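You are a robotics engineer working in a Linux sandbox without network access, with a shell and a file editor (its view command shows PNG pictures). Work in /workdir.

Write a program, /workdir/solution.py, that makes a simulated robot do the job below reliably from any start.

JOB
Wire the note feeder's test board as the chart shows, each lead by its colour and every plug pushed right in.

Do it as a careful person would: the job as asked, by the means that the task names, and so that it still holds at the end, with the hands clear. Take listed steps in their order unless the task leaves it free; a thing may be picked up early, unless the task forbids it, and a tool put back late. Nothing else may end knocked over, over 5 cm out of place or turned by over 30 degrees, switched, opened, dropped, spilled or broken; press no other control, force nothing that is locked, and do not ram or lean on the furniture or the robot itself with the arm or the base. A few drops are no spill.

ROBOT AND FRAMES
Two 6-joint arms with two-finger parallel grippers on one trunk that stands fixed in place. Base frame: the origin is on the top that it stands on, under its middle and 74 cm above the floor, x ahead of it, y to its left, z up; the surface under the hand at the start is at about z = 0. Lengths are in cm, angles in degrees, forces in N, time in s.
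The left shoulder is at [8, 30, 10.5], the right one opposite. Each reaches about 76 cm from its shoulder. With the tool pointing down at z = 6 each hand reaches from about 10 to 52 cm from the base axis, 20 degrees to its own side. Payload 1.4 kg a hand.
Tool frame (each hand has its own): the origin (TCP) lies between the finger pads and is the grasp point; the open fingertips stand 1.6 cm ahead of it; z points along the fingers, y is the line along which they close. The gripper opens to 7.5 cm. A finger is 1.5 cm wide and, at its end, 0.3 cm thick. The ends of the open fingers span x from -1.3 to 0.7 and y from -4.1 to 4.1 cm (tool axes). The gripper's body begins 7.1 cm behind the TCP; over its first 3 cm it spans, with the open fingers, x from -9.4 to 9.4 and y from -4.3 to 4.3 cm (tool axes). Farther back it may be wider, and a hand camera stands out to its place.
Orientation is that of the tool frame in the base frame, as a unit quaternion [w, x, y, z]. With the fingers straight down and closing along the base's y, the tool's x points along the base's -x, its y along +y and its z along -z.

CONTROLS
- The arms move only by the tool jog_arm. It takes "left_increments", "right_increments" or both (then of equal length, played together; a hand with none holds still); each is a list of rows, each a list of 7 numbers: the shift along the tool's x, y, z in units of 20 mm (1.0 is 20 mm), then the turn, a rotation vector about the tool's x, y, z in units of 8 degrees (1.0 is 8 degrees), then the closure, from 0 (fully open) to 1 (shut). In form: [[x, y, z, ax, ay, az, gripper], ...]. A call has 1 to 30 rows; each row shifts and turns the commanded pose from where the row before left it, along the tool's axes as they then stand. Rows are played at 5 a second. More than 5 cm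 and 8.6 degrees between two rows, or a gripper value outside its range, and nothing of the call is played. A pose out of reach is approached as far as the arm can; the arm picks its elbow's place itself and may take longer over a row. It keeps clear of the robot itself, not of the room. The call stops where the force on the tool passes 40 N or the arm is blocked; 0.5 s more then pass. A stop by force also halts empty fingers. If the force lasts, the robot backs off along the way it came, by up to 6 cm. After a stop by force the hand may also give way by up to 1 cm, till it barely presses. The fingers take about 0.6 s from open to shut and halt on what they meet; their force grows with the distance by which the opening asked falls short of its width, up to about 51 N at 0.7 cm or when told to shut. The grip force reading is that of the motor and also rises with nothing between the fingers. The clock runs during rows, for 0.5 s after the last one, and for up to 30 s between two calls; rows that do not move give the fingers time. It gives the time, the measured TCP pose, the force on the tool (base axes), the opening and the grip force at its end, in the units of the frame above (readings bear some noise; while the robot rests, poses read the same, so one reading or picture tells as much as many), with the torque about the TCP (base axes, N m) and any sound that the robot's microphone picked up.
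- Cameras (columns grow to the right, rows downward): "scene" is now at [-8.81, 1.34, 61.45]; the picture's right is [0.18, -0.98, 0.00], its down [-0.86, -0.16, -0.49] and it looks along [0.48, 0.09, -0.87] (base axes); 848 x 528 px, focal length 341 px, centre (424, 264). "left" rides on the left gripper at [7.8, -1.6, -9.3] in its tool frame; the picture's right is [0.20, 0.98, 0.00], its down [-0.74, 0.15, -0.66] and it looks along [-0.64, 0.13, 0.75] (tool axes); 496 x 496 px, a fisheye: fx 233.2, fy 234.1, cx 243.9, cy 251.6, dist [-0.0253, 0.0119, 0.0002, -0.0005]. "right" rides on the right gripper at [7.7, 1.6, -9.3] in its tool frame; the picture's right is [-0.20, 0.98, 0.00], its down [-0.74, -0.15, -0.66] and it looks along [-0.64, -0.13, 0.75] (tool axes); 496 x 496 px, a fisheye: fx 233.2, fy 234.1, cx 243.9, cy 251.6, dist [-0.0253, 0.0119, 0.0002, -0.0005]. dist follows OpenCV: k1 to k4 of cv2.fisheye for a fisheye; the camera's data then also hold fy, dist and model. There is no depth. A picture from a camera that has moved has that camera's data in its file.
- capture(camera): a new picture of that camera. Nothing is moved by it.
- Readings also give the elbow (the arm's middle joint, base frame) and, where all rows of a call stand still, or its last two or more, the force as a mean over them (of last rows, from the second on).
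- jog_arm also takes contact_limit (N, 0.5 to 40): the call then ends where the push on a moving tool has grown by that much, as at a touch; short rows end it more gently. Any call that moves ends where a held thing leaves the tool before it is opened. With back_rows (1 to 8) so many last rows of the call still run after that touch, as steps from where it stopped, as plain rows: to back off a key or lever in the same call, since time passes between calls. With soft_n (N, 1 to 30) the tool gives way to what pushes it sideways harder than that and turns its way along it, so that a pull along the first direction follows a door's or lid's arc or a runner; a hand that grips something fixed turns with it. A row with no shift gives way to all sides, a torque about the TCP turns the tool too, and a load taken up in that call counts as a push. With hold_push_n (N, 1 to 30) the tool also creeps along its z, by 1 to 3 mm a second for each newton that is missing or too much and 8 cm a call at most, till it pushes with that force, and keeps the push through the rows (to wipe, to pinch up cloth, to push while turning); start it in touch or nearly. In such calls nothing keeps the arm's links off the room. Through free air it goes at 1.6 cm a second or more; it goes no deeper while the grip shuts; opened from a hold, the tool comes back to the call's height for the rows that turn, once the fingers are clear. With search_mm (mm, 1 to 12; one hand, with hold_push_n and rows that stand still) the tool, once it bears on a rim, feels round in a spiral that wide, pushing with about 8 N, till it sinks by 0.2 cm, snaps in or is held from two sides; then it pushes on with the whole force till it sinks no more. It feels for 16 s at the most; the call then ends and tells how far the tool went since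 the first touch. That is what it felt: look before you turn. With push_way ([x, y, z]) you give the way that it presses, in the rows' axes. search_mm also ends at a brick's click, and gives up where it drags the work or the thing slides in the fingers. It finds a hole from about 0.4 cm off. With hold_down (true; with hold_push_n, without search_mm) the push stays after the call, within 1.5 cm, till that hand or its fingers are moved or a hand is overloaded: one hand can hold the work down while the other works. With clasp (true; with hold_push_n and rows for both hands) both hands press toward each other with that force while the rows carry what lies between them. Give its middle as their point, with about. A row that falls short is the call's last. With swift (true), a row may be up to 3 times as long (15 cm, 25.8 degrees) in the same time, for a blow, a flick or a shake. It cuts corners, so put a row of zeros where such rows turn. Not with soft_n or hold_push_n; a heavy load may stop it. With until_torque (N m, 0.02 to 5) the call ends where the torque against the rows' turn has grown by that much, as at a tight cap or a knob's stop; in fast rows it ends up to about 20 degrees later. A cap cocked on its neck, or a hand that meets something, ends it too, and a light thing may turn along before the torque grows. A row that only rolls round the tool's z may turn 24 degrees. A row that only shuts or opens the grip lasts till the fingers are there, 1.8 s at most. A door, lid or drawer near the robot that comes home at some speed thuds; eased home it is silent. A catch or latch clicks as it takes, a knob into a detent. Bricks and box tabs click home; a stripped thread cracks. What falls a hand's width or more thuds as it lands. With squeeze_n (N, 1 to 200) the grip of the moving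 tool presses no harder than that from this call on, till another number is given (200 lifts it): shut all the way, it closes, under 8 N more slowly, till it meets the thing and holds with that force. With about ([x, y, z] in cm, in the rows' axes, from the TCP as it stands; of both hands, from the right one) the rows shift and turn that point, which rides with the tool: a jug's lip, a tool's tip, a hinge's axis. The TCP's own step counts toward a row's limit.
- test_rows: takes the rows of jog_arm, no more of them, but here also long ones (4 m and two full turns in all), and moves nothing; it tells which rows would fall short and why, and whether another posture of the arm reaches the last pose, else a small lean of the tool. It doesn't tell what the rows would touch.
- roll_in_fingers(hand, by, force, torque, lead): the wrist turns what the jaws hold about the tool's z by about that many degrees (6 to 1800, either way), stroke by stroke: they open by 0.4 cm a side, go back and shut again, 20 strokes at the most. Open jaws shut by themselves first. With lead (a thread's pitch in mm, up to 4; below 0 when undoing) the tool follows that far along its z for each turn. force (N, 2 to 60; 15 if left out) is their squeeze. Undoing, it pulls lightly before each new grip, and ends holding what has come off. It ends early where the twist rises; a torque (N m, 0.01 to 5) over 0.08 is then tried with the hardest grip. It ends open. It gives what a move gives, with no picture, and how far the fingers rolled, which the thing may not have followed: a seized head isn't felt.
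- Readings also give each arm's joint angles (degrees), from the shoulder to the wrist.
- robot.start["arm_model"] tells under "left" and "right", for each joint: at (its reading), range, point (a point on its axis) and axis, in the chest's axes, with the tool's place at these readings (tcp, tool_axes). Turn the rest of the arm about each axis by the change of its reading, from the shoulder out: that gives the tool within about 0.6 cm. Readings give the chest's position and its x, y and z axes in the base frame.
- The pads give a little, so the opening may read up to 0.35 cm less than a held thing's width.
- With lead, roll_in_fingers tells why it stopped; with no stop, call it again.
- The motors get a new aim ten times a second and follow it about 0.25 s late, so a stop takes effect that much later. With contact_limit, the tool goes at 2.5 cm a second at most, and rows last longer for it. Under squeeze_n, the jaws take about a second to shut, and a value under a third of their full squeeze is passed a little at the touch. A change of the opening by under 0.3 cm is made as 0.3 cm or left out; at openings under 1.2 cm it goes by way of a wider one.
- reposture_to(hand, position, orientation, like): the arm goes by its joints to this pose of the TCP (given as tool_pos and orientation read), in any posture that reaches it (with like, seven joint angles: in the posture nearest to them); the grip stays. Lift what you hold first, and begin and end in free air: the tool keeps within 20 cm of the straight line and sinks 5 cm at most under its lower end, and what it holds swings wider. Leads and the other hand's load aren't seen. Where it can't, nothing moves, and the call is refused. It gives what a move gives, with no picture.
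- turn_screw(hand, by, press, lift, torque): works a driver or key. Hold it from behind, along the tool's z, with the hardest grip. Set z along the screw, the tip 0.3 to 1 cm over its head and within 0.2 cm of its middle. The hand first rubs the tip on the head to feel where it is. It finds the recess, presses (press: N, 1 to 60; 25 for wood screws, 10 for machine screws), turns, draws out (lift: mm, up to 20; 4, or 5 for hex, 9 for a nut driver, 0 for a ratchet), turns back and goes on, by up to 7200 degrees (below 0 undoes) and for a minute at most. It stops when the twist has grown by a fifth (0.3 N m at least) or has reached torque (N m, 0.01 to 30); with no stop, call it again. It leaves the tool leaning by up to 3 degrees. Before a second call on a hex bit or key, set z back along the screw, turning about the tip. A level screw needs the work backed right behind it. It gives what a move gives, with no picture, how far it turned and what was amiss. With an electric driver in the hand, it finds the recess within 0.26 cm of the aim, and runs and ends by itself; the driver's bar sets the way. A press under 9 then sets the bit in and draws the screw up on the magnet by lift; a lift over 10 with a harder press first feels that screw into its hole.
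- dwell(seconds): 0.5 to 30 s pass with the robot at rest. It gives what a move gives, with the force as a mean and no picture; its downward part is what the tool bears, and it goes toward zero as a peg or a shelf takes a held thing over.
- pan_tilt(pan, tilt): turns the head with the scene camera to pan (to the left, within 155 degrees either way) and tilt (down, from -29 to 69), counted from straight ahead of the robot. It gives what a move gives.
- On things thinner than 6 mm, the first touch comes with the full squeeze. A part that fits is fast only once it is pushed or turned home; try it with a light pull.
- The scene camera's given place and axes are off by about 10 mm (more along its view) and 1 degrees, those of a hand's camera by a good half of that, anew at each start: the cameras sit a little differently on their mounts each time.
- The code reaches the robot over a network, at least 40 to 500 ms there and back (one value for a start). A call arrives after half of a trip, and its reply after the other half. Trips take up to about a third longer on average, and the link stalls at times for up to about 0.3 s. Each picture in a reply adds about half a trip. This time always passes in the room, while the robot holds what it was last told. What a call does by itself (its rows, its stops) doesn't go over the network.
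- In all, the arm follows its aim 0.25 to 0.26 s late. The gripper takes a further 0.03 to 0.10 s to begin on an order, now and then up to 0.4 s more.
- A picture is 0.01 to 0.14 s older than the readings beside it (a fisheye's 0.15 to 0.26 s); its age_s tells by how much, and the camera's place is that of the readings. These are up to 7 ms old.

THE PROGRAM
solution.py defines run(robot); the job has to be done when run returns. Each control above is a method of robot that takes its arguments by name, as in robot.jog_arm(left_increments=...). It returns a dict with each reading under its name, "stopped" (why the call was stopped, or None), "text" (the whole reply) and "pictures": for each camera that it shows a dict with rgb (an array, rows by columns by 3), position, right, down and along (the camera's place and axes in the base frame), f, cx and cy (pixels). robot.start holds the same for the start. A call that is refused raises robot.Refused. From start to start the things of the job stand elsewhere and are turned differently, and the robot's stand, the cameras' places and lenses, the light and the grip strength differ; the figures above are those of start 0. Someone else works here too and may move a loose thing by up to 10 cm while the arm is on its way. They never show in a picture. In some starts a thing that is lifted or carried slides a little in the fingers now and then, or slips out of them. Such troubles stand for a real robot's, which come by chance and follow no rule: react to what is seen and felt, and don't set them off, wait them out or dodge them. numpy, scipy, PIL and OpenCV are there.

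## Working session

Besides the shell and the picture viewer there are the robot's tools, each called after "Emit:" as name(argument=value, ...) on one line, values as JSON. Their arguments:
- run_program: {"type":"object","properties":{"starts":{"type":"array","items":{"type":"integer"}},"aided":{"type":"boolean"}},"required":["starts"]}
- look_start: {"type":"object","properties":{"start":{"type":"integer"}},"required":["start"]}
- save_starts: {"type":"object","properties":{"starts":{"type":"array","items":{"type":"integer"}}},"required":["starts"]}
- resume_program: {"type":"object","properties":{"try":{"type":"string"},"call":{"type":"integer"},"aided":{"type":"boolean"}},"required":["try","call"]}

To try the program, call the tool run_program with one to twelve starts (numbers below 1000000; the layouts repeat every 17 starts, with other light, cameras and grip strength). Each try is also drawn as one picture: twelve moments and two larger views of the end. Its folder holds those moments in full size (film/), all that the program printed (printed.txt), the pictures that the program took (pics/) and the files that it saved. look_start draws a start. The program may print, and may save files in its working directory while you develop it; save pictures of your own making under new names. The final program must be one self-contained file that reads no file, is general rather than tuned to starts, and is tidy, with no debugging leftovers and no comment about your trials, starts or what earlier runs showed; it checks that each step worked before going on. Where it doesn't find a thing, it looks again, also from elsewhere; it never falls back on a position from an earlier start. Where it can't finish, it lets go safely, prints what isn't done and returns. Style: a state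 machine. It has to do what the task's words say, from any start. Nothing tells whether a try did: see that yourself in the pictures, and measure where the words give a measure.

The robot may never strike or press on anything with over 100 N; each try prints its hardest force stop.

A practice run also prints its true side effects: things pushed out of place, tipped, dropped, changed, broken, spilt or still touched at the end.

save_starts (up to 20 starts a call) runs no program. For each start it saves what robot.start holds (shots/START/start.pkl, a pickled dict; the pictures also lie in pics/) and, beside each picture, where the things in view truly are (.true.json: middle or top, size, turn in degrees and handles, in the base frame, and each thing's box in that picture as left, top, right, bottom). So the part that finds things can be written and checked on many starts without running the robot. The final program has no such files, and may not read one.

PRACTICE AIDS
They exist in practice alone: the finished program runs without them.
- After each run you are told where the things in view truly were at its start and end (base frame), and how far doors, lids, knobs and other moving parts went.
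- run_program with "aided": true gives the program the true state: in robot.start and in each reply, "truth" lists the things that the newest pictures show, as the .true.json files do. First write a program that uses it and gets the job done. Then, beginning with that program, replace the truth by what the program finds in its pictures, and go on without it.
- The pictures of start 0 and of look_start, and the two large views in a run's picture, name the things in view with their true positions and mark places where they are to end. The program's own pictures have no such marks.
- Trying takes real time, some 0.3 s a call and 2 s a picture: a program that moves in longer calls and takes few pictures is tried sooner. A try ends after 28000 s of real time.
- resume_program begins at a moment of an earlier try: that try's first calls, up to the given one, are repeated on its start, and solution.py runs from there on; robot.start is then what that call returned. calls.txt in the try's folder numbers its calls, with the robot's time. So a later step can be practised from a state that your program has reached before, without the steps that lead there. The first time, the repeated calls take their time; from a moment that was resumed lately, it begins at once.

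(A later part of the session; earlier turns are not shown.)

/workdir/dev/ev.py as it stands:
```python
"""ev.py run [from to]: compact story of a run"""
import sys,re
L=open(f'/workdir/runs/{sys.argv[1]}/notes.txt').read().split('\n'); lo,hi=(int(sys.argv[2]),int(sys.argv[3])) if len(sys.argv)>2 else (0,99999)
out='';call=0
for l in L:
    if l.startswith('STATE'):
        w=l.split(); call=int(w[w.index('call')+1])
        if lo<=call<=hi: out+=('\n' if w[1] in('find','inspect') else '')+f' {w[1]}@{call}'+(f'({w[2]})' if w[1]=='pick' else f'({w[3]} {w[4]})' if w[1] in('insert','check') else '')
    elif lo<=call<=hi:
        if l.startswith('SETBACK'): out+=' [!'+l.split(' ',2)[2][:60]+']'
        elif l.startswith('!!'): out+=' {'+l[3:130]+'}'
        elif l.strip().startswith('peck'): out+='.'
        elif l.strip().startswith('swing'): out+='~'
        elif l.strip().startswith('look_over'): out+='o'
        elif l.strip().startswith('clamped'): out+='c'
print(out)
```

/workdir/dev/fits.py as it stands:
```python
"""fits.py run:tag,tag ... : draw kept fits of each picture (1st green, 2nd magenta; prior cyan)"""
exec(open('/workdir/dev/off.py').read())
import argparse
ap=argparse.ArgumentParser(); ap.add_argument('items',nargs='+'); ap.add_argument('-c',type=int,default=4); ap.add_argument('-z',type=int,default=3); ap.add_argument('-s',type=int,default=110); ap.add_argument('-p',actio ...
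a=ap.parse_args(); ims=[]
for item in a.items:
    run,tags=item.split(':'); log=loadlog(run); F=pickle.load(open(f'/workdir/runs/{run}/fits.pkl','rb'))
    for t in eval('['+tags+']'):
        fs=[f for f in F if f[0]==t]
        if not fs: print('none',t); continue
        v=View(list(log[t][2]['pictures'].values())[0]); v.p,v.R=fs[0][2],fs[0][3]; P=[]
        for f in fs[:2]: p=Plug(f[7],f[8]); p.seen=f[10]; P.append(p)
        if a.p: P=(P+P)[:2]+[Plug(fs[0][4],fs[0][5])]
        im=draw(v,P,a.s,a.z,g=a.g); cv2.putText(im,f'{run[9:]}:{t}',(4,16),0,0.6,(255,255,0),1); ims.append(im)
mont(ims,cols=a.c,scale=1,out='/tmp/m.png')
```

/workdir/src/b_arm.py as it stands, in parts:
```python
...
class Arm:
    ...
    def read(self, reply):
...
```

View /tmp/m.png

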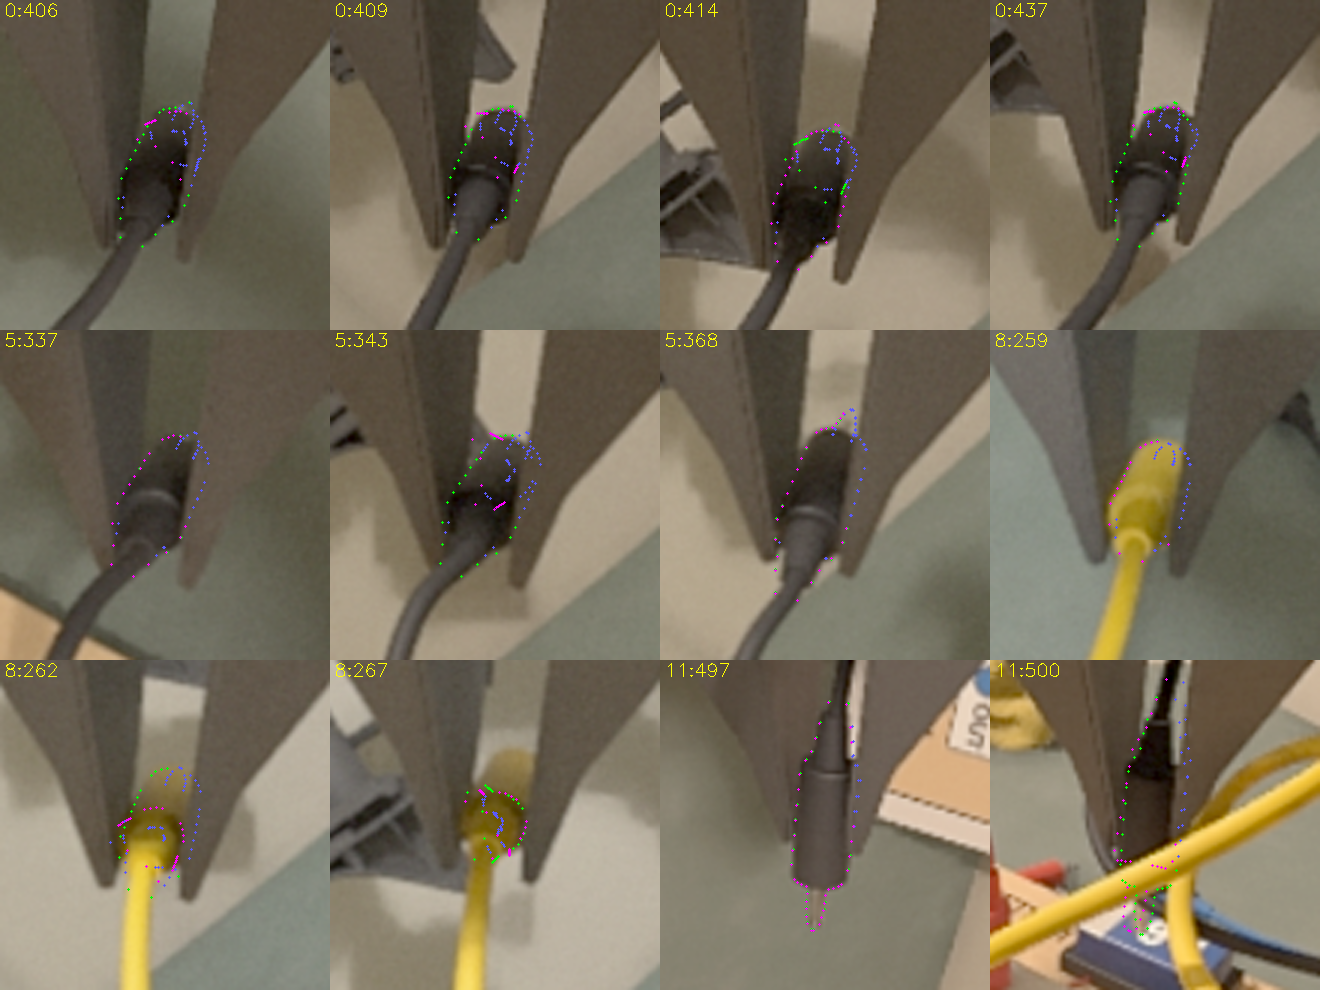

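```bash
cd /workdir && cat > dev/t43.py <<'EOF'
"""load fits: near/wide quality and change"""
import sys,re,numpy as np
from collections import defaultdict
T=defaultdict(list)
for run in sys.argv[1:]:
    L=open(f'/workdir/runs/{run}/notes.txt').read().split('\n'); st=None; prev=None
    for i,l in enumerate(L):
        if l.startswith('STATE'): st=l.split()[1:3]
        if l.strip().startswith('load'):
            w=l.replace('[',' ').replace(']',' ').split(); c=np.array(w[1:4],float); a=float(w[4]); n,wd=[float(x) if x!='None' else -9 for x in w[-2:]]
            tag=L[i-1].split()[1]; T[st[0],st[1]=='black'].append((run[9:]+':'+tag,n,wd,c,a,prev)); prev=(c,a)
for k,v in sorted(T.items()):
    n=np.array([x[1] for x in v]); print(k,len(v),'near q pct',np.percentile(n,[0,10,50,90]).round(2))
    ch=[x for x in v if x[5] and k[0] in('clamp','insert') and x[2]<=1.3*x[1]]
    if ch: print('    near change',np.percentile([np.linalg.norm(x[3]-x[5][0]) for x in ch],[50,90,100]).round(2),np.percentile([abs((x[4]-x[5][1]+180)%360-180) for x in ch],[50,90,100]).round(0))
    print('    wide:',' '.join(f'{x[0]}({x[1]}/{x[2]} {x[4]:.0f}°)' for x in v if x[2]>1.3*x[1]))
EOF
python3 dev/t43.py 029_start{0,2,5,8,11,13}; python3 - <<'EOF'
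import re,glob
for s in (0,2,5,8,11,13):
    out=[]
    for blk in open(f'/workdir/runs/029_start{s}/notes.txt').read().split('STATE ')[1:]:
        if blk.startswith('seat'):
            adv=re.findall(r'eased \[.*?(\S+) *\] .*advance (\S+)',blk); tz=re.findall(r'truth \(array\(\[.*?, *(\S+?) *\]\)',blk)
            out.append(' '.join(f'{float(a[1]):.2f}' for a in adv)+'|'+','.join(t.strip() for t in tz))
    print(s,'  '.join(out))
EOF
```

```text
('clamp', False) 42 near q pct [0.1  0.21 0.34 0.4 ]
    near change [0.04 0.11 0.16] [1. 2. 5.]
    wide: 8:262(0.1/0.26 134°) 8:267(0.21/0.29 132°) 8:274(0.21/0.28 132°)
('clamp', True) 21 near q pct [0.02 0.08 0.13 0.2 ]
    near change [0.04 0.09 0.11] [1. 4. 6.]
    wide: 0:409(0.08/0.17 142°) 0:414(0.02/0.06 162°) 0:437(0.11/0.19 141°) 0:993(0.1/0.17 142°) 0:1016(0.09/0.13 172°) 5:343(0.08/0.11 132°)
('insert', False) 43 near q pct [0.24 0.28 0.47 0.56]
    near change [0.05 0.08 0.11] [1. 2. 5.]
    wide: 
('insert', True) 19 near q pct [0.   0.07 0.15 0.23]
    near change [0.05 0.22 0.26] [1. 3. 4.]
    wide: 8:557(0.21/0.29 107°) 11:500(-0.0/0.08 48°)
('pick', False) 38 near q pct [0.16 0.2  0.27 0.36]
    wide: 
('pick', True) 18 near q pct [0.09 0.1  0.16 0.23]
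    wide: 
('regrasp', False) 37 near q pct [0.3  0.48 0.58 0.65]
    wide: 
('regrasp', True) 15 near q pct [0.2  0.21 0.24 0.29]
    wide: 
0 0.94 0.08|-1.4  0.96 0.11 0.08|-1.4,-1.4  0.94 0.09|-1.4  0.73 0.08|-1.4  1.02 0.07|-1.4  0.84 0.06|-1.4  1.03 0.11 0.06|-1.4,-1.4  0.61 0.28 0.05|-1.1,-1.4
2 1.02 0.09|-1.4  0.94 0.09|-1.4  0.64 0.41 0.07|-1.,-1.4  0.98 0.07|-1.4  1.04 0.07|-1.4
5 1.05 0.07|-1.3  0.90 0.03|-1.3  1.00 0.07|-1.3  1.00 0.06|-1.3  1.03 0.08|-1.3  0.77 0.09|-1.4  0.65 0.35 0.03|-1.1,-1.4  1.01 0.04|-1.4
8 1.08 0.10|-1.4  1.01 0.11 0.11 0.05|-1.4,-1.4,-1.4  1.05 0.08|-1.4  1.03 0.05|-1.4  1.07 0.04|-1.4  1.06 0.13 0.15 0.12|-1.4,-1.4,-1.4  1.10 0.09|-1.4  1.08 0.08|-1.4
11 1.08 0.07|-1.4  1.03 0.06|-1.4  1.04 0.05|-1.4  1.04 0.09|-1.4  0.42 0.36 0.12 0.15|-2.,-2.,-2.5  1.06 0.12 0.09|-1.4,-1.4  1.07 0.06|-1.4  0.89 0.10|-1.4
13 1.08 0.08|-1.4  0.70 0.39 0.12 0.05|-1.,-1.4,-1.4  1.05 0.10|-1.4  0.50 0.53 0.08|-0.9,-1.4  0.95 0.09|-1.4  1.03 0.06|-1.4  0.89 0.11 0.09|-1.2,-1.2  0.97 0.07|-1.4
```

```bash
cd /workdir && python3 dev/ev.py 029_start13 | tail -n +10 | cut -c1-330; awk '/STATE insert blue BUTTON OUT/{f=1} f&&/STATE find/{exit} f' runs/029_start13/notes.txt | grep -v 'observe\|settle' | cut -c1-140; grep 'check.*BUTTON OUT' runs/029_start13/notes.txt | cut -c1-170
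```

```text
 find@593o pick@595(blue) present@611~ clamp@616c regrasp@630 approach@648 insert@650(MOTOR +).... seat@659 check@682(MOTOR +)
 find@684ooooooooo pick@702(red) [!the left camera does not show the red plug where it was] recover@704
 find@709o pick@711(red) [!the left camera does not show the red plug where it was] recover@713
 find@718o pick@720(red) [!the left camera does not show the red plug where it was] recover@727
 find@732oo pick@736(red) present@749 clamp@751c regrasp@766 approach@784 insert@785(SWITCH IN) [!socket SWITCH IN is not seen where it was] recover@787 fetch@789 {stopped stopped in row 1 (left hand): the force on the tool passed its limit at 55 N (the readings are from after the stop); th}
 find@793ooo pick@799(red) present@809 clamp@810c regrasp@830 approach@849 insert@850(SWITCH IN) [!the board has been moved] recover@852 approach@854 insert@855(SWITCH IN).. seat@860 check@882(SWITCH IN)
 find@884oo pick@889(blue) present@902 clamp@903c regrasp@920 approach@935 insert@936(BUTTON OUT).... seat@945 check@978(BUTTON OUT)
 find@980oo pick@984(yellow) present@995 clamp@996c regrasp@1010 approach@1026 insert@1027(SWITCH OUT)... seat@1034 check@1056(SWITCH OUT)
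 find@1058
 inspect@1058 check@1058(BUTTON OUT)
 find@1062
 inspect@1062 check@1062(BUTTON IN)
 find@1064
 inspect@1064 check@1064(SWITCH OUT)
 find@1066
 inspect@1066 check@1066(SWITCH IN)
 find@1068
 inspect@1068 check@1068(MOTOR +)
 find@1070
 inspect@1070 check@1070(MOTOR -)
 find@1072
 inspect@1072 check@1072(BATTERY -)
 find@1074
 inspect@1074 check@1074(BATTERY +)
 find@1076
 inspect@1076
STATE insert blue BUTTON OUT call 936 t 1748.2
    load [0.26 0.01 1.16] 62.91 0.01 width 1.12 quality 0.24 0.24
    board 0.56 0.56 [0. 0. 0.]
    hole [ 0.09  0.44 -0.  ]
    peck [-0.34  0.82  0.  ] depth 0.05 [-1.4  0.9  7.2] truth (array([-0.02,  5.94, -1.4 ]), 0)
    miss [-0.36  0.5   0.  ] False tilt [ 0.51 -0.06] truth (array([-0.93,  0.49,  0.  ]), 1)
    peck [ 0.02  0.32 -0.  ] depth 0.02 [-0.7  0.5  7.4] truth (array([-0.93,  0.49,  0.  ]), 1)
    miss [-0.08  0.17  0.  ] False tilt [0.15 0.58] truth (array([-0.38,  0.3 ,  0.  ]), 1)
    peck [ 0.06  0.23 -0.  ] depth -0.02 [-0.2  0.   8. ] truth (array([-0.38,  0.3 ,  0.  ]), 1)
    miss [0.06 0.19 0.  ] False tilt [0.1  0.86] truth (array([-0.24,  0.28,  0.  ]), 1)
    peck [-0.02  0.04 -0.  ] depth 0.33 [-0.5  0.8  4.2] truth (array([-0.24,  0.28,  0.  ]), 1)
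STATE seat blue BUTTON OUT call 945 t 1772.0
    push 6 True [-0.03 -0.04 -0.62] [0.5 0.6 7.6]
    push 10 True [-0.07 -0.1  -0.87] [-0.1 -0.1 12.5]
    push 14 True [-0.12 -0.13 -1.11] [-2.4  0.6 15.6]
    push 18 True [-0.24 -0.19 -1.35] [-0.1 -0.2 21.7]
    push 22 True [-0.45 -0.16 -1.77] [-1.8  0.4 22.5]
    push 26 True [-0.61 -0.16 -1.9 ] [-1.3  0.1 26.8]
    push 30 True [-0.66 -0.18 -1.95] [-2.4  0.9 30.1]
    eased [-0.05 -0.16 -1.22] [-1.7 -0.4  3.4] advance 0.89
    truth (array([-0.06, -0.09, -1.2 ]), 1)
    push 6 True [-0.08 -0.03 -1.32] [-4.2  0.4  8.5]
    push 10 True [-0.11 -0.03 -1.36] [-2.8  0.9 13.3]
    push 14 True [-0.18 -0.04 -1.41] [-2.8 -0.3 15.8]
    push 18 True [-0.21 -0.07 -1.44] [-1.4  0.5 20.8]
    push 22 True [-0.45 -0.03 -1.83] [-1.1  0.2 22.5]
    push 26 True [-0.56 -0.05 -1.96] [-1.  -0.1 25. ]
    push 30 True [-0.7  -0.05 -2.06] [-3.4  1.4 29.6]
    push 34 True [-0.71 -0.08 -2.07] [-0.3  0.  35.3]
    eased [-0.12  0.02 -1.33] [-1.3  0.7  2.9] advance 0.11
    truth (array([-0.06, -0.09, -1.2 ]), 1)
    push 6 True [-0.02 -0.02 -1.35] [-1.5  0.   9.9]
    push 10 True [-0.11 -0.05 -1.44] [-1.4 -0.8 12.8]
    push 14 True [-0.15 -0.09 -1.49] [-2.  -0.5 15.9]
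    push 18 True [-0.19 -0.09 -1.54] [-0.1 -0.5 21.5]
    push 22 True [-0.38 -0.07 -1.85] [-3.1  0.2 22. ]
    push 26 True [-0.55 -0.05 -2.05] [-0.2 -0.3 24.7]
    push 30 True [-0.62 -0.05 -2.1 ] [ 0.2 -1.  30.3]
    eased [-0.09 -0.02 -1.41] [-0.9  0.6  1.1] advance 0.09
STATE check blue BUTTON OUT call 978 t 1829.2
    check 980 BUTTON OUT (array([ 0.09, -0.05,  0.13]), np.float64(0.36009789183730045)) truth (array([-0.06, -0.09, -1.2 ]), 2)
STATE check blue BUTTON OUT call 978 t 1829.2
    check 980 BUTTON OUT (array([ 0.09, -0.05,  0.13]), np.float64(0.36009789183730045)) truth (array([-0.06, -0.09, -1.2 ]), 2)
STATE check blue BUTTON OUT call 1058 t 1973.5
    check 1060 BUTTON OUT (array([-0.1 ,  0.12,  0.35]), np.float64(0.3365735318959677)) truth (array([-0.06, -0.09, -1.1 ]), 0)
    check 1062 BUTTON OUT (array([ 0.07,  0.16, -0.02]), np.float64(0.5685209317628042)) truth (array([-0.06, -0.09, -1.1 ]), 0)
```

```bash
cd /workdir && python3 dev/fits.py 029_start8:346,349,365,368,384,387 029_start13:317,320,335,338 029_start5:308,311 -s 130 -z 2 -c 6 2>&1 | tail -5; sed -n '/STATE pick black.*call 343/,/STATE recover/p;' runs/029_start8/notes.txt | grep -v 'settle' | cut -c1-170; sed -n '/STATE pick black.*call 305/,/STATE recover/p;' runs/029_start5/notes.txt | grep -v 'settle' | cut -c1-170
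```

```text
    mont(ims,cols=a.c,scale=1,out='/tmp/m.png')
    ~~~~^^^^^^^^^^^^^^^^^^^^^^^^^^^^^^^^^^^^^^^
  File "/workdir/dev/mont.py", line 7, in mont
    w=max(i.width for i in ims); h=max(i.height for i in ims)
ValueError: max() iterable argument is empty
STATE pick black SWITCH OUT call 343 t 734.5
  pick left [48.07 -4.18  1.15] [ 0.78 -0.32 -0.54] -1 0 123.36 cost 1.78
    observe 345 black [0.77 0.76 0.68] 24 [ 0.1  -0.12 -0.25] [2.83 1.2  3.39]
    belief left [48.04 -4.25  0.99] [ 0.79 -0.25 -0.56] truth [-0.06  0.08  0.31]
    observe 347 black [0.77 0.7  0.56] 26 [ 0.3  -0.16 -0.63] [ -3.76 -10.01  -1.09]
    belief left [47.48 -4.21  0.96] [ 0.89 -0.28 -0.35] truth [-0.05 -0.46  0.3 ]
    down [ 0.13 -0.12 -0.23] [ 0.3 -1.7  0.2]
SETBACK pick the left hand shut to 0.0 cm, not on a plug's body
STATE recover black SWITCH OUT call 354 t 758.6
STATE pick black SWITCH OUT call 305 t 546.1
  pick left [27.31 12.15  0.55] [-0.11 -0.99  0.04] -1 0 -177.84 cost 3.65
    observe 307 black [0.77 0.47 0.34] 40 [ 0.12 -0.19  0.31] [10.27 -1.25 -3.51]
    belief left [27.44 12.09  0.99] [-0.17 -0.98 -0.09] truth [-0.06  0.21 -0.62]
    observe 310 black [0.78 0.36 0.4 ] 40 [-0.27 -0.09  0.17] [-6.82  0.62  5.81]
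    belief left [27.17 11.75  0.96] [-0.07 -0.99 -0.14] truth [-0.01  0.06 -0.16]
    down [0.26 0.07 1.07] [ 0.7 -1.2 12.1]
!! stopped stopped in row 1 (left hand): the held thing left the tool; the commanded pose is now the measured one
SETBACK pick the black plug is no longer in the left hand
STATE recover black SWITCH OUT call 318 t 567.5
```

```bash
cd /workdir && for r in 8:340-416 13:304-346 5:292-318; do s=${r%%:*}; awk -v lo=$(echo $r | sed 's/.*://; s/-.*//') -v hi=${r##*-} '/^STATE/{c=$(NF-2)} c>=lo&&c<=hi&&/pick (left|right)|belief|down|SETBACK/' runs/029_start$s/notes.txt | cut -c1-120; done | head -60; python3 dev/fits.py 029_start8:345,347,364,383,404,422 029_start13:316,334,352 029_start5:307,310 -s 160 -z 2 -c 4 2>&1 | tail -5
```

```text
  pick left [48.07 -4.18  1.15] [ 0.78 -0.32 -0.54] -1 0 123.36 cost 1.78
    belief left [48.04 -4.25  0.99] [ 0.79 -0.25 -0.56] truth [-0.06  0.08  0.31]
    belief left [47.48 -4.21  0.96] [ 0.89 -0.28 -0.35] truth [-0.05 -0.46  0.3 ]
    down [ 0.13 -0.12 -0.23] [ 0.3 -1.7  0.2]
SETBACK pick the left hand shut to 0.0 cm, not on a plug's body
  pick left [48.3  -4.59  1.2 ] [ 0.77 -0.28 -0.58] -1 0 120.67 cost 2.04
    belief left [48.31 -4.55  0.93] [ 0.79 -0.23 -0.57] truth [0.01 0.35 0.25]
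    belief left [47.53 -4.38  1.19] [ 0.83 -0.22 -0.51] truth [-0.09 -0.43  0.51]
    down [ 0.35 -0.34  0.07] [ 0.  -1.2  1.4]
SETBACK pick the left hand shut to 0.0 cm, not on a plug's body
  pick left [46.61 -7.42  1.22] [ 0.67 -0.44 -0.6 ] -1 0 112.46 cost 2.99
    belief left [46.29 -7.87 -0.56] [ 0.67 -0.42 -0.62] truth [-0.05  0.08 -1.26]
    belief left [44.83 -7.19  1.31] [ 0.83 -0.38 -0.42] truth [-0.58 -1.42  0.65]
    down [ 0.18 -0.08  0.36] [-3.1  3.1 -1. ]
SETBACK pick the left hand shut to 0.0 cm, not on a plug's body
  pick left [46.19 -7.27  1.86] [ 0.75 -0.46 -0.47] -1 0 127.91 cost 2.13
    belief left [46.18 -7.65  0.85] [ 0.79 -0.45 -0.41] truth [-0.25 -0.03  0.19]
    belief left [45.78 -7.56  1.08] [ 0.83 -0.37 -0.41] truth [-0.31 -0.44  0.42]
    down [ 0.21 -0.16  0.22] [-2.6  3.6  0.4]
SETBACK pick the left hand shut to 0.0 cm, not on a plug's body
  pick left [33.14 13.1   3.34] [-0.86 -0.51 -0.03] 1 0 1.89 cost 0.98
    belief left [32.92 12.91  1.44] [-0.84 -0.54 -0.01] truth [-1.59  0.02  0.44]
    belief left [32.9  12.8   1.28] [-0.84 -0.55 -0.03] truth [-1.58 -0.01  0.28]
    down [0.03 0.   1.96] [ 2.   1.1 17. ]
SETBACK pick the left hand shut to 0.0 cm, not on a plug's body
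  pick left [33.16 12.98  3.46] [-0.85 -0.51 -0.13] -1 0 -175.29 cost 1.04
    belief left [33.28 13.14  2.64] [-0.8  -0.47 -0.37] truth [-1.93  0.48  1.59]
    belief left [33.32 13.14  1.97] [-0.79 -0.47 -0.39] truth [-1.91  0.52  0.91]
    down [ 0.16 -0.05  1.03] [-1.  -0.2 12.1]
SETBACK pick the left hand shut to 0.0 cm, not on a plug's body
  pick left [27.31 12.15  0.55] [-0.11 -0.99  0.04] -1 0 -177.84 cost 3.65
    belief left [27.44 12.09  0.99] [-0.17 -0.98 -0.09] truth [-0.06  0.21 -0.62]
    belief left [27.17 11.75  0.96] [-0.07 -0.99 -0.14] truth [-0.01  0.06 -0.16]
    down [0.26 0.07 1.07] [ 0.7 -1.2 12.1]
SETBACK pick the black plug is no longer in the left hand
```

View /tmp/m.png

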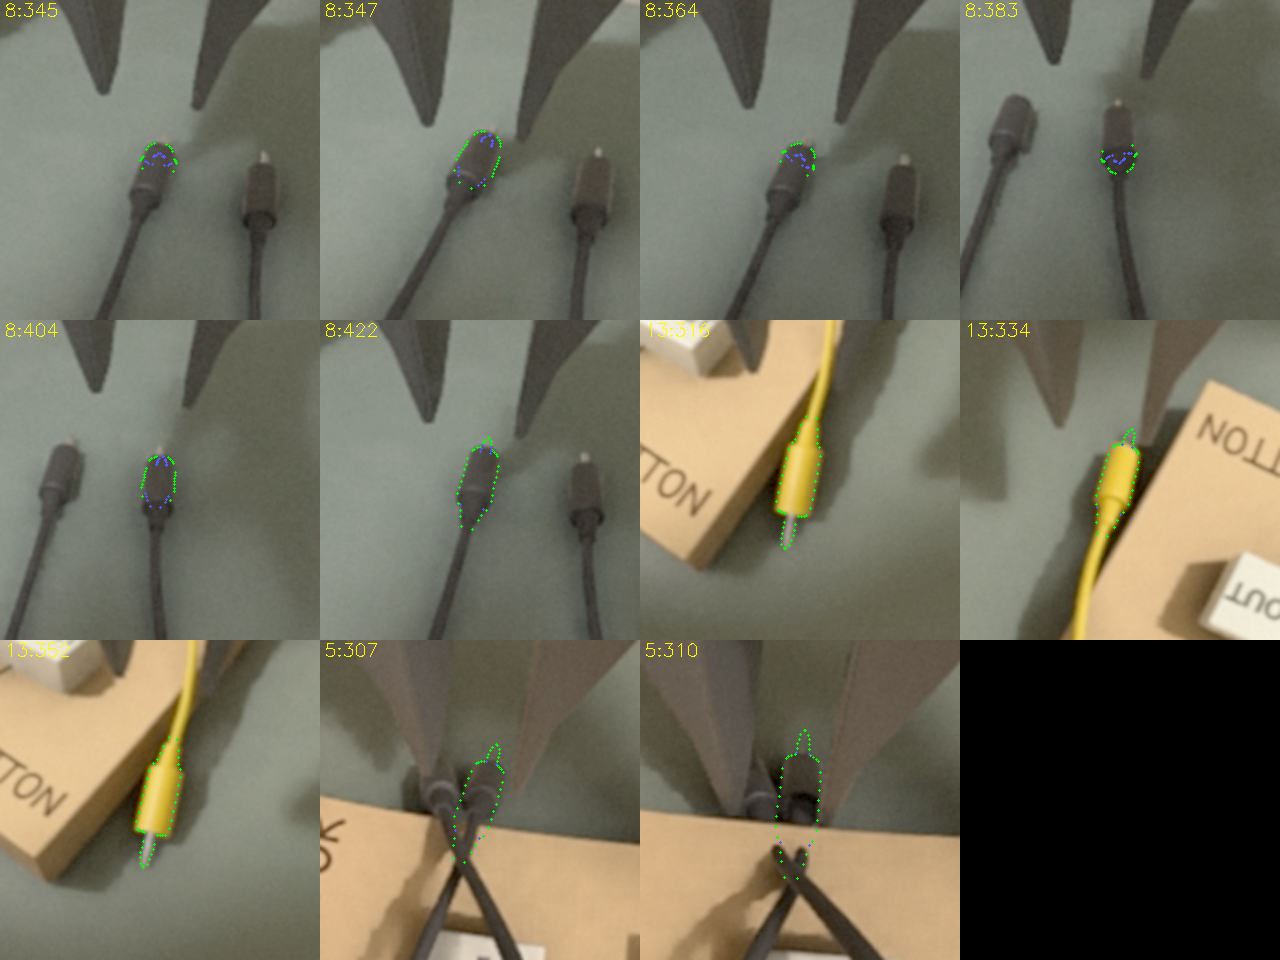

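```bash
cd /workdir; wc -l src/*; cat src/a_head.py src/b_arm.py
```

```text
   74 src/a_head.py
  299 src/b_arm.py
  156 src/c_view.py
  183 src/d_board.py
  150 src/e_room.py
  193 src/f_plug.py
  669 src/g_job.py
 1724 total
"""Wire the note feeder's test board as its chart shows.

The left hand picks each plug up from above.  The right hand then holds it by the pin while the
left hand takes it again from behind, and the left hand pushes it into its socket.  Both hand
cameras are first calibrated on the board's sockets.

Lengths are in cm and forces in N.  Angles are in degrees, joint vectors in radians.  World poses
are those of the base frame, with the table top at z = 0.
"""
import functools
import itertools
import math

import cv2
import numpy as np
from scipy import ndimage
from scipy.optimize import least_squares
from scipy.spatial import ConvexHull, cKDTree
from scipy.spatial.transform import Rotation

UP = np.array([0.0, 0.0, 1.0])


class Setback(Exception):
    """A step did not work; the message says what was seen or felt."""


# ---------------------------------------------------------------------------------- geometry

def unit(v):
    v = np.asarray(v, float)
    return v / np.linalg.norm(v, axis=-1, keepdims=True)


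def cosd(angle):
    return math.cos(math.radians(angle))


def sind(angle):
    return math.sin(math.radians(angle))


def heading(yaw, rise=0.0):
    """Unit vector with this compass angle and this rise over the level."""
    return np.array([cosd(yaw) * cosd(rise), sind(yaw) * cosd(rise), sind(rise)])


def yaw_of(v):
    return math.degrees(math.atan2(v[1], v[0]))


def turn(rotvec):
    return cv2.Rodrigues(np.asarray(rotvec, float))[0]


def rotvec(R):
    return Rotation.from_matrix(R).as_rotvec()


def frame(z, x):
    """Axes with this z, and x as near to the given one as can be."""
    z = unit(z)
    x = unit(x - np.dot(x, z) * z)
    return np.column_stack([x, np.cross(z, x), z])


def at_height(point, z):
    return np.array([point[0], point[1], z])


def ramp(value, low, high):
    return np.clip((value - low) / (high - low), 0.0, 1.0)


# -------------------------------------------------------------------------------------- arms

JOINTS = [0, 1, 3, 4, 5, 6]                       # the readings list one joint that never moves
JOINT_STIFFNESS = np.array([80.0, 80, 80, 10, 10, 10])          # N m per radian
JOINT_FRICTION = np.radians([0.3, 0.5, 0.5, 0.6, 0.5, 0.5])     # how far a motor trails its command
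JOINT_PLAY = np.radians([0.15, 0.04, 0.04, 0.05, 0.07, 0.06])   # how far a link trails its motor
JOINT_SAG = np.array([0, 0.6, 0.2, 0.6, 0.7, 0.2])              # degrees with the hand's weight ...
SAG_LEVER = np.array([1, 40, 40, 15, 10, 4])                    # ... this far from the joint
HAND_MASS_CENTRE = np.array([-4.0, 0, -12])
WALL = -40.0                                      # y that nothing may pass: a wall stands beside the right arm
FULL_OPENING = 7.5
FINGER_APEX = np.array([0.57, 0.0, 1.55])         # the corner of a tip that its camera sees foremost ...
APEX_INSET = 0.17                                 # ... lies this far behind the pad


@functools.lru_cache
def hand_points(opening):
    """Points of the tool frame that outline fingers, gripper body, wrist and camera."""
    y = opening / 2
    flare = min(y + 2.5, 4.3)
    lines = [[(0.6, y + 0.3, 1.6), (1, y + 0.9, -1.8), (1.3, y + 2.8, -5.5), (0.5, 4.3, -7.1), (0, 4, -19)],
             [(-0.6, y + 0.3, 1.6), (-4, y + 1.5, -2.8), (-8.3, flare, -4.5), (-9.4, 4.3, -7.1), (-8, 4, -19)],
             [(0, y, 1.6), (-4, y, -2.8), (-8.3, min(y, 1), -4.5), (-9.4, 1, -7.1)],
             [(-4, y + 1.5, -2.8), (-4.5, 4.6, -6), (-4.5, 4.6, -19)],
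             [(0.5, 1, -9), (6.4, 1, -8), (9.2, 1, -8), (9.2, 1, -10.8)],
             [(6.4, 2.8, -8), (9.2, 2.8, -8), (9.2, 2.8, -10.8)]]
    side = np.vstack([np.linspace(a, b, 2 + int(math.dist(a, b) / 1.5))
                      for line in lines for a, b in zip(line, line[1:])])
    return np.vstack([side, side * (1, -1, 1)])


def box(xs, ys, zs):
    return np.array(list(itertools.product(xs, ys, zs)), float)


def gripper_solids(opening):
    """The two fingers and the gripper's body as convex solids in the tool frame."""
    tip, waist, root = box((-0.55, 0.6), (0, 0.3), [1.55]), box((-3, 0.9), (0, 1.0), [-1.8]), box((-6, 1.2), (0, 2.8), [-5.6])
    return [(np.vstack(part) + (0, opening / 2, 0)) * (1, side, 1) for part in ((tip, waist), (waist, root))
            for side in (1, -1)] + [box((-9.4, 1.0), (-4.6, 4.6), (-5.6, -20))]


class Chain:
    """One arm's kinematics as its motors report them."""

    def __init__(self, model, chest, chest_axes):
        axes = np.array(chest_axes).T
        self.home = np.radians(model["at"])[JOINTS]
        self.range = np.radians(model["range"])[JOINTS]
        self.points = np.array(model["point"])[JOINTS] @ axes.T + chest
        self.axes = unit(np.array(model["axis"])[JOINTS] @ axes.T)
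        self.cross = np.cross(np.eye(3), self.axes[:, None])
        self.tcp = axes @ model["tcp"] + chest
        self.tool = Rotation.from_matrix(axes @ np.array(model["tool_axes"]).T).as_matrix()

    def links(self, q):
        """Tool position and axes, joint places and axes, for one joint vector or a stack of them."""
        angles = (q - self.home)[..., None, None]
        turns = np.eye(3) + np.sin(angles) * self.cross + (1 - np.cos(angles)) * (self.cross @ self.cross)
        R, t, points, axes = np.broadcast_to(np.eye(3), (*q.shape[:-1], 3, 3)), np.zeros(3), [], []
        for i, (point, axis) in enumerate(zip(self.points, self.axes)):
            points.append(R @ point + t)
            axes.append(R @ axis)
            R = R @ turns[..., i, :, :]
            t = points[-1] - R @ point
        return R @ self.tcp + t, R @ self.tool, np.stack(points, -2), np.stack(axes, -2)

    def forward(self, q):
        return self.links(q)[:2]

    def levers(self, q, point, force):
        """Torque on each joint of a force at this point of the tool frame."""
        p, R, points, axes = self.links(q)
        return (axes * np.cross((p + R @ point)[..., None, :] - points, force)).sum(-1)

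    def inverse(self, p, R, q):
        """The joint angles near q that give this pose, or None."""
        weight = np.array([1, 1, 1, 15, 15, 15.0])
        for _ in range(30):
            here, tool, points, axes = self.links(q)
            error = weight * np.r_[p - here, cv2.Rodrigues(R @ tool.T)[0].ravel()]
            if np.linalg.norm(error) < 0.005:
                return q
            J = weight[:, None] * np.vstack([np.cross(axes, here - points).T, axes.T])
            step = J.T @ np.linalg.solve(J @ J.T + 0.3 * np.eye(6), error)
            q = q + step * min(1.0, 0.5 / np.abs(step).max())
        return None

    def margin(self, q):
        """Degrees to the nearest joint limit, or about as many till the elbow comes near the wall."""
        to_wall = 4 * (self.links(q)[2][..., 2, 1] - 4 - WALL)
        return np.minimum(np.degrees(np.minimum(q - self.range[:, 0], self.range[:, 1] - q).min(-1)), to_wall)


class Arm:
    """One arm: its readings, its calibration and the commands sent to it."""

    # Calibration vector: camera shift and turn, joint offsets, shift and turn of the base, sag.
    SPREAD = np.array([0.7] * 3 + [1.0] * 3 + [1.5] * 6 + [0.7, 0.7, 0.3] + [0.3] * 3 + [0.3] * 5)

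    def __init__(self, robot, name):
        start = robot.start
        self.robot, self.name = robot, name
        self.chain = Chain(start["arm_model"][name], start["chest position"], start["chest axes"])
        self.base = at_height(self.chain.points[0], 0.0)
        self.errors = np.zeros(len(self.SPREAD))
        self.q = self.chain.home
        self.read(start)
        self.aim = self.reading
        self.opening = FULL_OPENING
        self.load = None                          # the plug that the hand holds, in the tool frame
        p, R = self.chain.forward(self.reading)
        camera = View(start["pictures"][name])
        self.mount = R.T @ (camera.p - p), R.T @ camera.R
        self.cast = np.zeros(3)
        self.cast = View(start["pictures"][name], self).colour_cast()

    def read(self, reply):
        w, x, y, z = reply[self.name + "_orientation"]
        coarse = np.radians(reply[self.name + "_joint angles"])[JOINTS]
        fine = self.chain.inverse(np.array(reply[self.name + "_tool_pos"]),
                                  Rotation.from_quat([x, y, z, w]).as_matrix(), coarse)
        self.track(coarse if fine is None else fine)
        self.width = reply[self.name + "_width"]
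        self.force = np.array(reply[self.name + "_force"])

    def track(self, reading):
        """The links follow their motors once the play is taken up."""
        self.reading, self.q = reading, np.clip(self.q, reading - JOINT_PLAY, reading + JOINT_PLAY)

    def bends(self, q):
        """How far the joints truly stand from q: their offsets and their sag under the hand's weight."""
        sag = (JOINT_SAG + np.r_[0, self.errors[18:]]) / SAG_LEVER
        return np.radians(self.errors[6:12] + sag * self.chain.levers(q, HAND_MASS_CENTRE, -UP))

    def base_pose(self):
        R = turn(np.radians(self.errors[15:18]))
        return self.base + self.errors[12:15] - R @ self.base, R

    def pose(self, q=None):
        """Where the tool truly is at these joint readings (by default the present ones)."""
        q = self.q if q is None else q
        p, R = self.chain.forward(q + self.bends(q))
        shift, tilt = self.base_pose()
        return p @ tilt.T + shift, tilt @ R

    def camera_pose(self, q):
        p, R = self.pose(q)
        return p + R @ (self.mount[0] + self.errors[:3]), R @ turn(np.radians(self.errors[3:6])) @ self.mount[1]

    def place(self, point):
        """A point of the tool frame in the world."""
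        p, R = self.pose()
        return p + R @ point

    def outline(self, q=None, opening=None):
        """The hand's outline points in the world, for one joint vector or a stack of them."""
        p, R = self.pose(q)
        points = hand_points(self.opening if opening is None else opening)
        if self.load:
            points = np.vstack([points, self.load.tip])
        return p[..., None, :] + points @ np.swapaxes(R, -1, -2)

    def solve(self, p, R, near=None, margin=2.0):
        """Joint readings at which the tool truly has this pose, or None."""
        shift, tilt = self.base_pose()
        p, R = tilt.T @ (p - shift), tilt.T @ R
        if near is None:
            near = self.chain.home.copy()
            bearing = math.radians(yaw_of(p - 17 * R[:, 2] - self.base))
            near[0] = bearing * self.chain.axes[0, 2]
            twist = self.chain.forward(near)[1].T @ R
            near[5] -= math.atan2(twist[1, 0] - twist[0, 1], twist[0, 0] + twist[1, 1])
        q = self.chain.inverse(p, R, near)
        if q is None:
            return None
        q = (q - self.bends(q - self.bends(q)) + math.pi) % (2 * math.pi) - math.pi
        return q if self.chain.margin(q) >= margin else None

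    def posture(self, p, R, near=None):
        """Joint readings for a pose that has to be reached."""
        q = self.solve(p, R, near, margin=0.5)
        if q is None:
            raise Setback(f"the {self.name} arm cannot reach {np.round(p, 1)}")
        return q

    def need(self, p, R):
        """Joint readings for a pose close to the present one."""
        return self.posture(p, R, self.q)

    def give(self, q, force):
        """How far beyond q the joints must be commanded for the held pin to exert this force."""
        return self.chain.levers(q, self.load.tip, force) / 100 / JOINT_STIFFNESS

    def rows(self, path, speed):
        """jog_arm rows that take the commanded pose through these joint vectors."""
        rows, last = [], self.aim
        for goal in path:
            count = 1
            while True:
                poses = [self.chain.forward(last + (goal - last) * i / count) for i in range(count + 1)]
                steps = np.array([[*(Ra.T @ (b - a) / 2), *(np.degrees(rotvec(Ra.T @ Rb)) / 8)]
                                  for (a, Ra), (b, Rb) in zip(poses, poses[1:])])
                load = max(np.linalg.norm(steps[:, :3], axis=1).max() * 10 / speed,
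                           np.linalg.norm(steps[:, 3:], axis=1).max())
                if load <= 1:
                    break
                count = int(count * load) + 1
            rows += steps.tolist()
            last = goal
        return rows

    def send(self, rows, **options):
        """Play the rows; False if the arm was stopped or fell short."""
        closure = 1 - self.opening / FULL_OPENING
        for i in range(0, len(rows), 30):
            part = [[*map(float, row), float(closure)] for row in rows[i:i + 30]]
            reply = self.robot.jog_arm(**{self.name + "_increments": part}, **options)
            self.read(reply)
            if reply["stopped"] or any("out of reach" in key for key in reply):
                if reply["stopped"] or np.linalg.norm(self.force) < 10:
                    self.aim = self.reading
                return False
        return True

    def follow(self, path, speed=14.0, rest=1, **options):
        """Command these joint vectors in turn, at so many cm a second; False if stopped."""
        rows = self.rows(path, speed) + [[0.0] * 6] * rest
        self.aim = path[-1]
        return self.send(rows, **options)

    def lead(self, q, start):
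        """The command that brings the joints from start to q against their friction."""
        return q + (JOINT_FRICTION + JOINT_PLAY) * np.clip((q - start) / math.radians(0.25), -1, 1)

    def go(self, q, via=(), **options):
        """Move through free air to q; where the joints end up tells if the commanded pose has drifted."""
        origin, start = self.q, via[-1] if len(via) else self.q
        if not self.follow([*via, self.lead(q, start)], **options):
            self.follow([self.q + (origin - self.q) * min(1.0, 0.15 / (np.abs(origin - self.q).max() + 1e-6))], speed=6.0)
            raise Setback(f"the {self.name} arm was stopped on its way")
        self.aim = self.aim + 0.12 * np.clip(self.q - q, -0.015, 0.015) * (np.abs(q - start) > 0.05)

    def slide(self, p, R, speed=6.0, rest=2):
        """Move straight to this pose."""
        here = self.pose()[0]
        goal, via = self.need(p, R), []
        if math.dist(here, p) > 3:
            via = [self.need((here + p) / 2, self.pose((self.q + goal) / 2)[1])]
        self.go(goal, via, speed=speed, rest=rest)

    def settle(self, p, R, within=0.1):
        """Move straight to this pose and work off what friction leaves of the way."""
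        self.slide(p, R)
        goal = self.need(p, R)
        for _ in range(3):
            if math.dist(self.pose()[0], p) < within:
                break
            short = goal - self.q
            onward = np.abs(self.aim - self.reading) > 0.4 * JOINT_FRICTION
            onward &= np.sign(self.aim - self.reading) == np.sign(short)
            aim = np.where(onward, self.aim + short, goal + (0.85 * JOINT_FRICTION + JOINT_PLAY) * np.sign(short))
            self.follow([np.where(np.abs(short) > np.radians([0.06, 0.06, 0.08, 0.12, 0.12, 0.4]), aim, self.aim)], rest=2)
            note("      settle", np.degrees(short), np.degrees(goal - self.q), self.pose()[0] - p)  #D

    def withdraw(self, distance, way=None):
        """Move the hand straight back, or along way, as far toward this distance as the arm can."""
        p, R = self.pose()
        for share in (1.0, 0.7, 0.4):
            goal = self.solve(p + share * distance * (-R[:, 2] if way is None else way), R, self.q, margin=0.5)
            if goal is not None:
                self.follow([self.lead(goal, self.q)], speed=8.0, rest=0)
                return

    def wait(self):
        """Come to rest and take new readings."""
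        self.send([[0.0] * 6])

    def grip(self, opening):
        self.opening = opening
        self.wait()

    def let_go(self, opening=2.4, distance=4.0):
        self.grip(opening)
        self.load = None
        self.withdraw(distance)

    @property
    def holds(self):
        return self.load is not None and self.width > 0.1

    def look(self):
        return View(self.robot.capture(camera=self.name)["pictures"][self.name], self)

    def solids(self):
        p, R = self.pose()
        return [p + solid @ R.T for solid in gripper_solids(self.width)]
```

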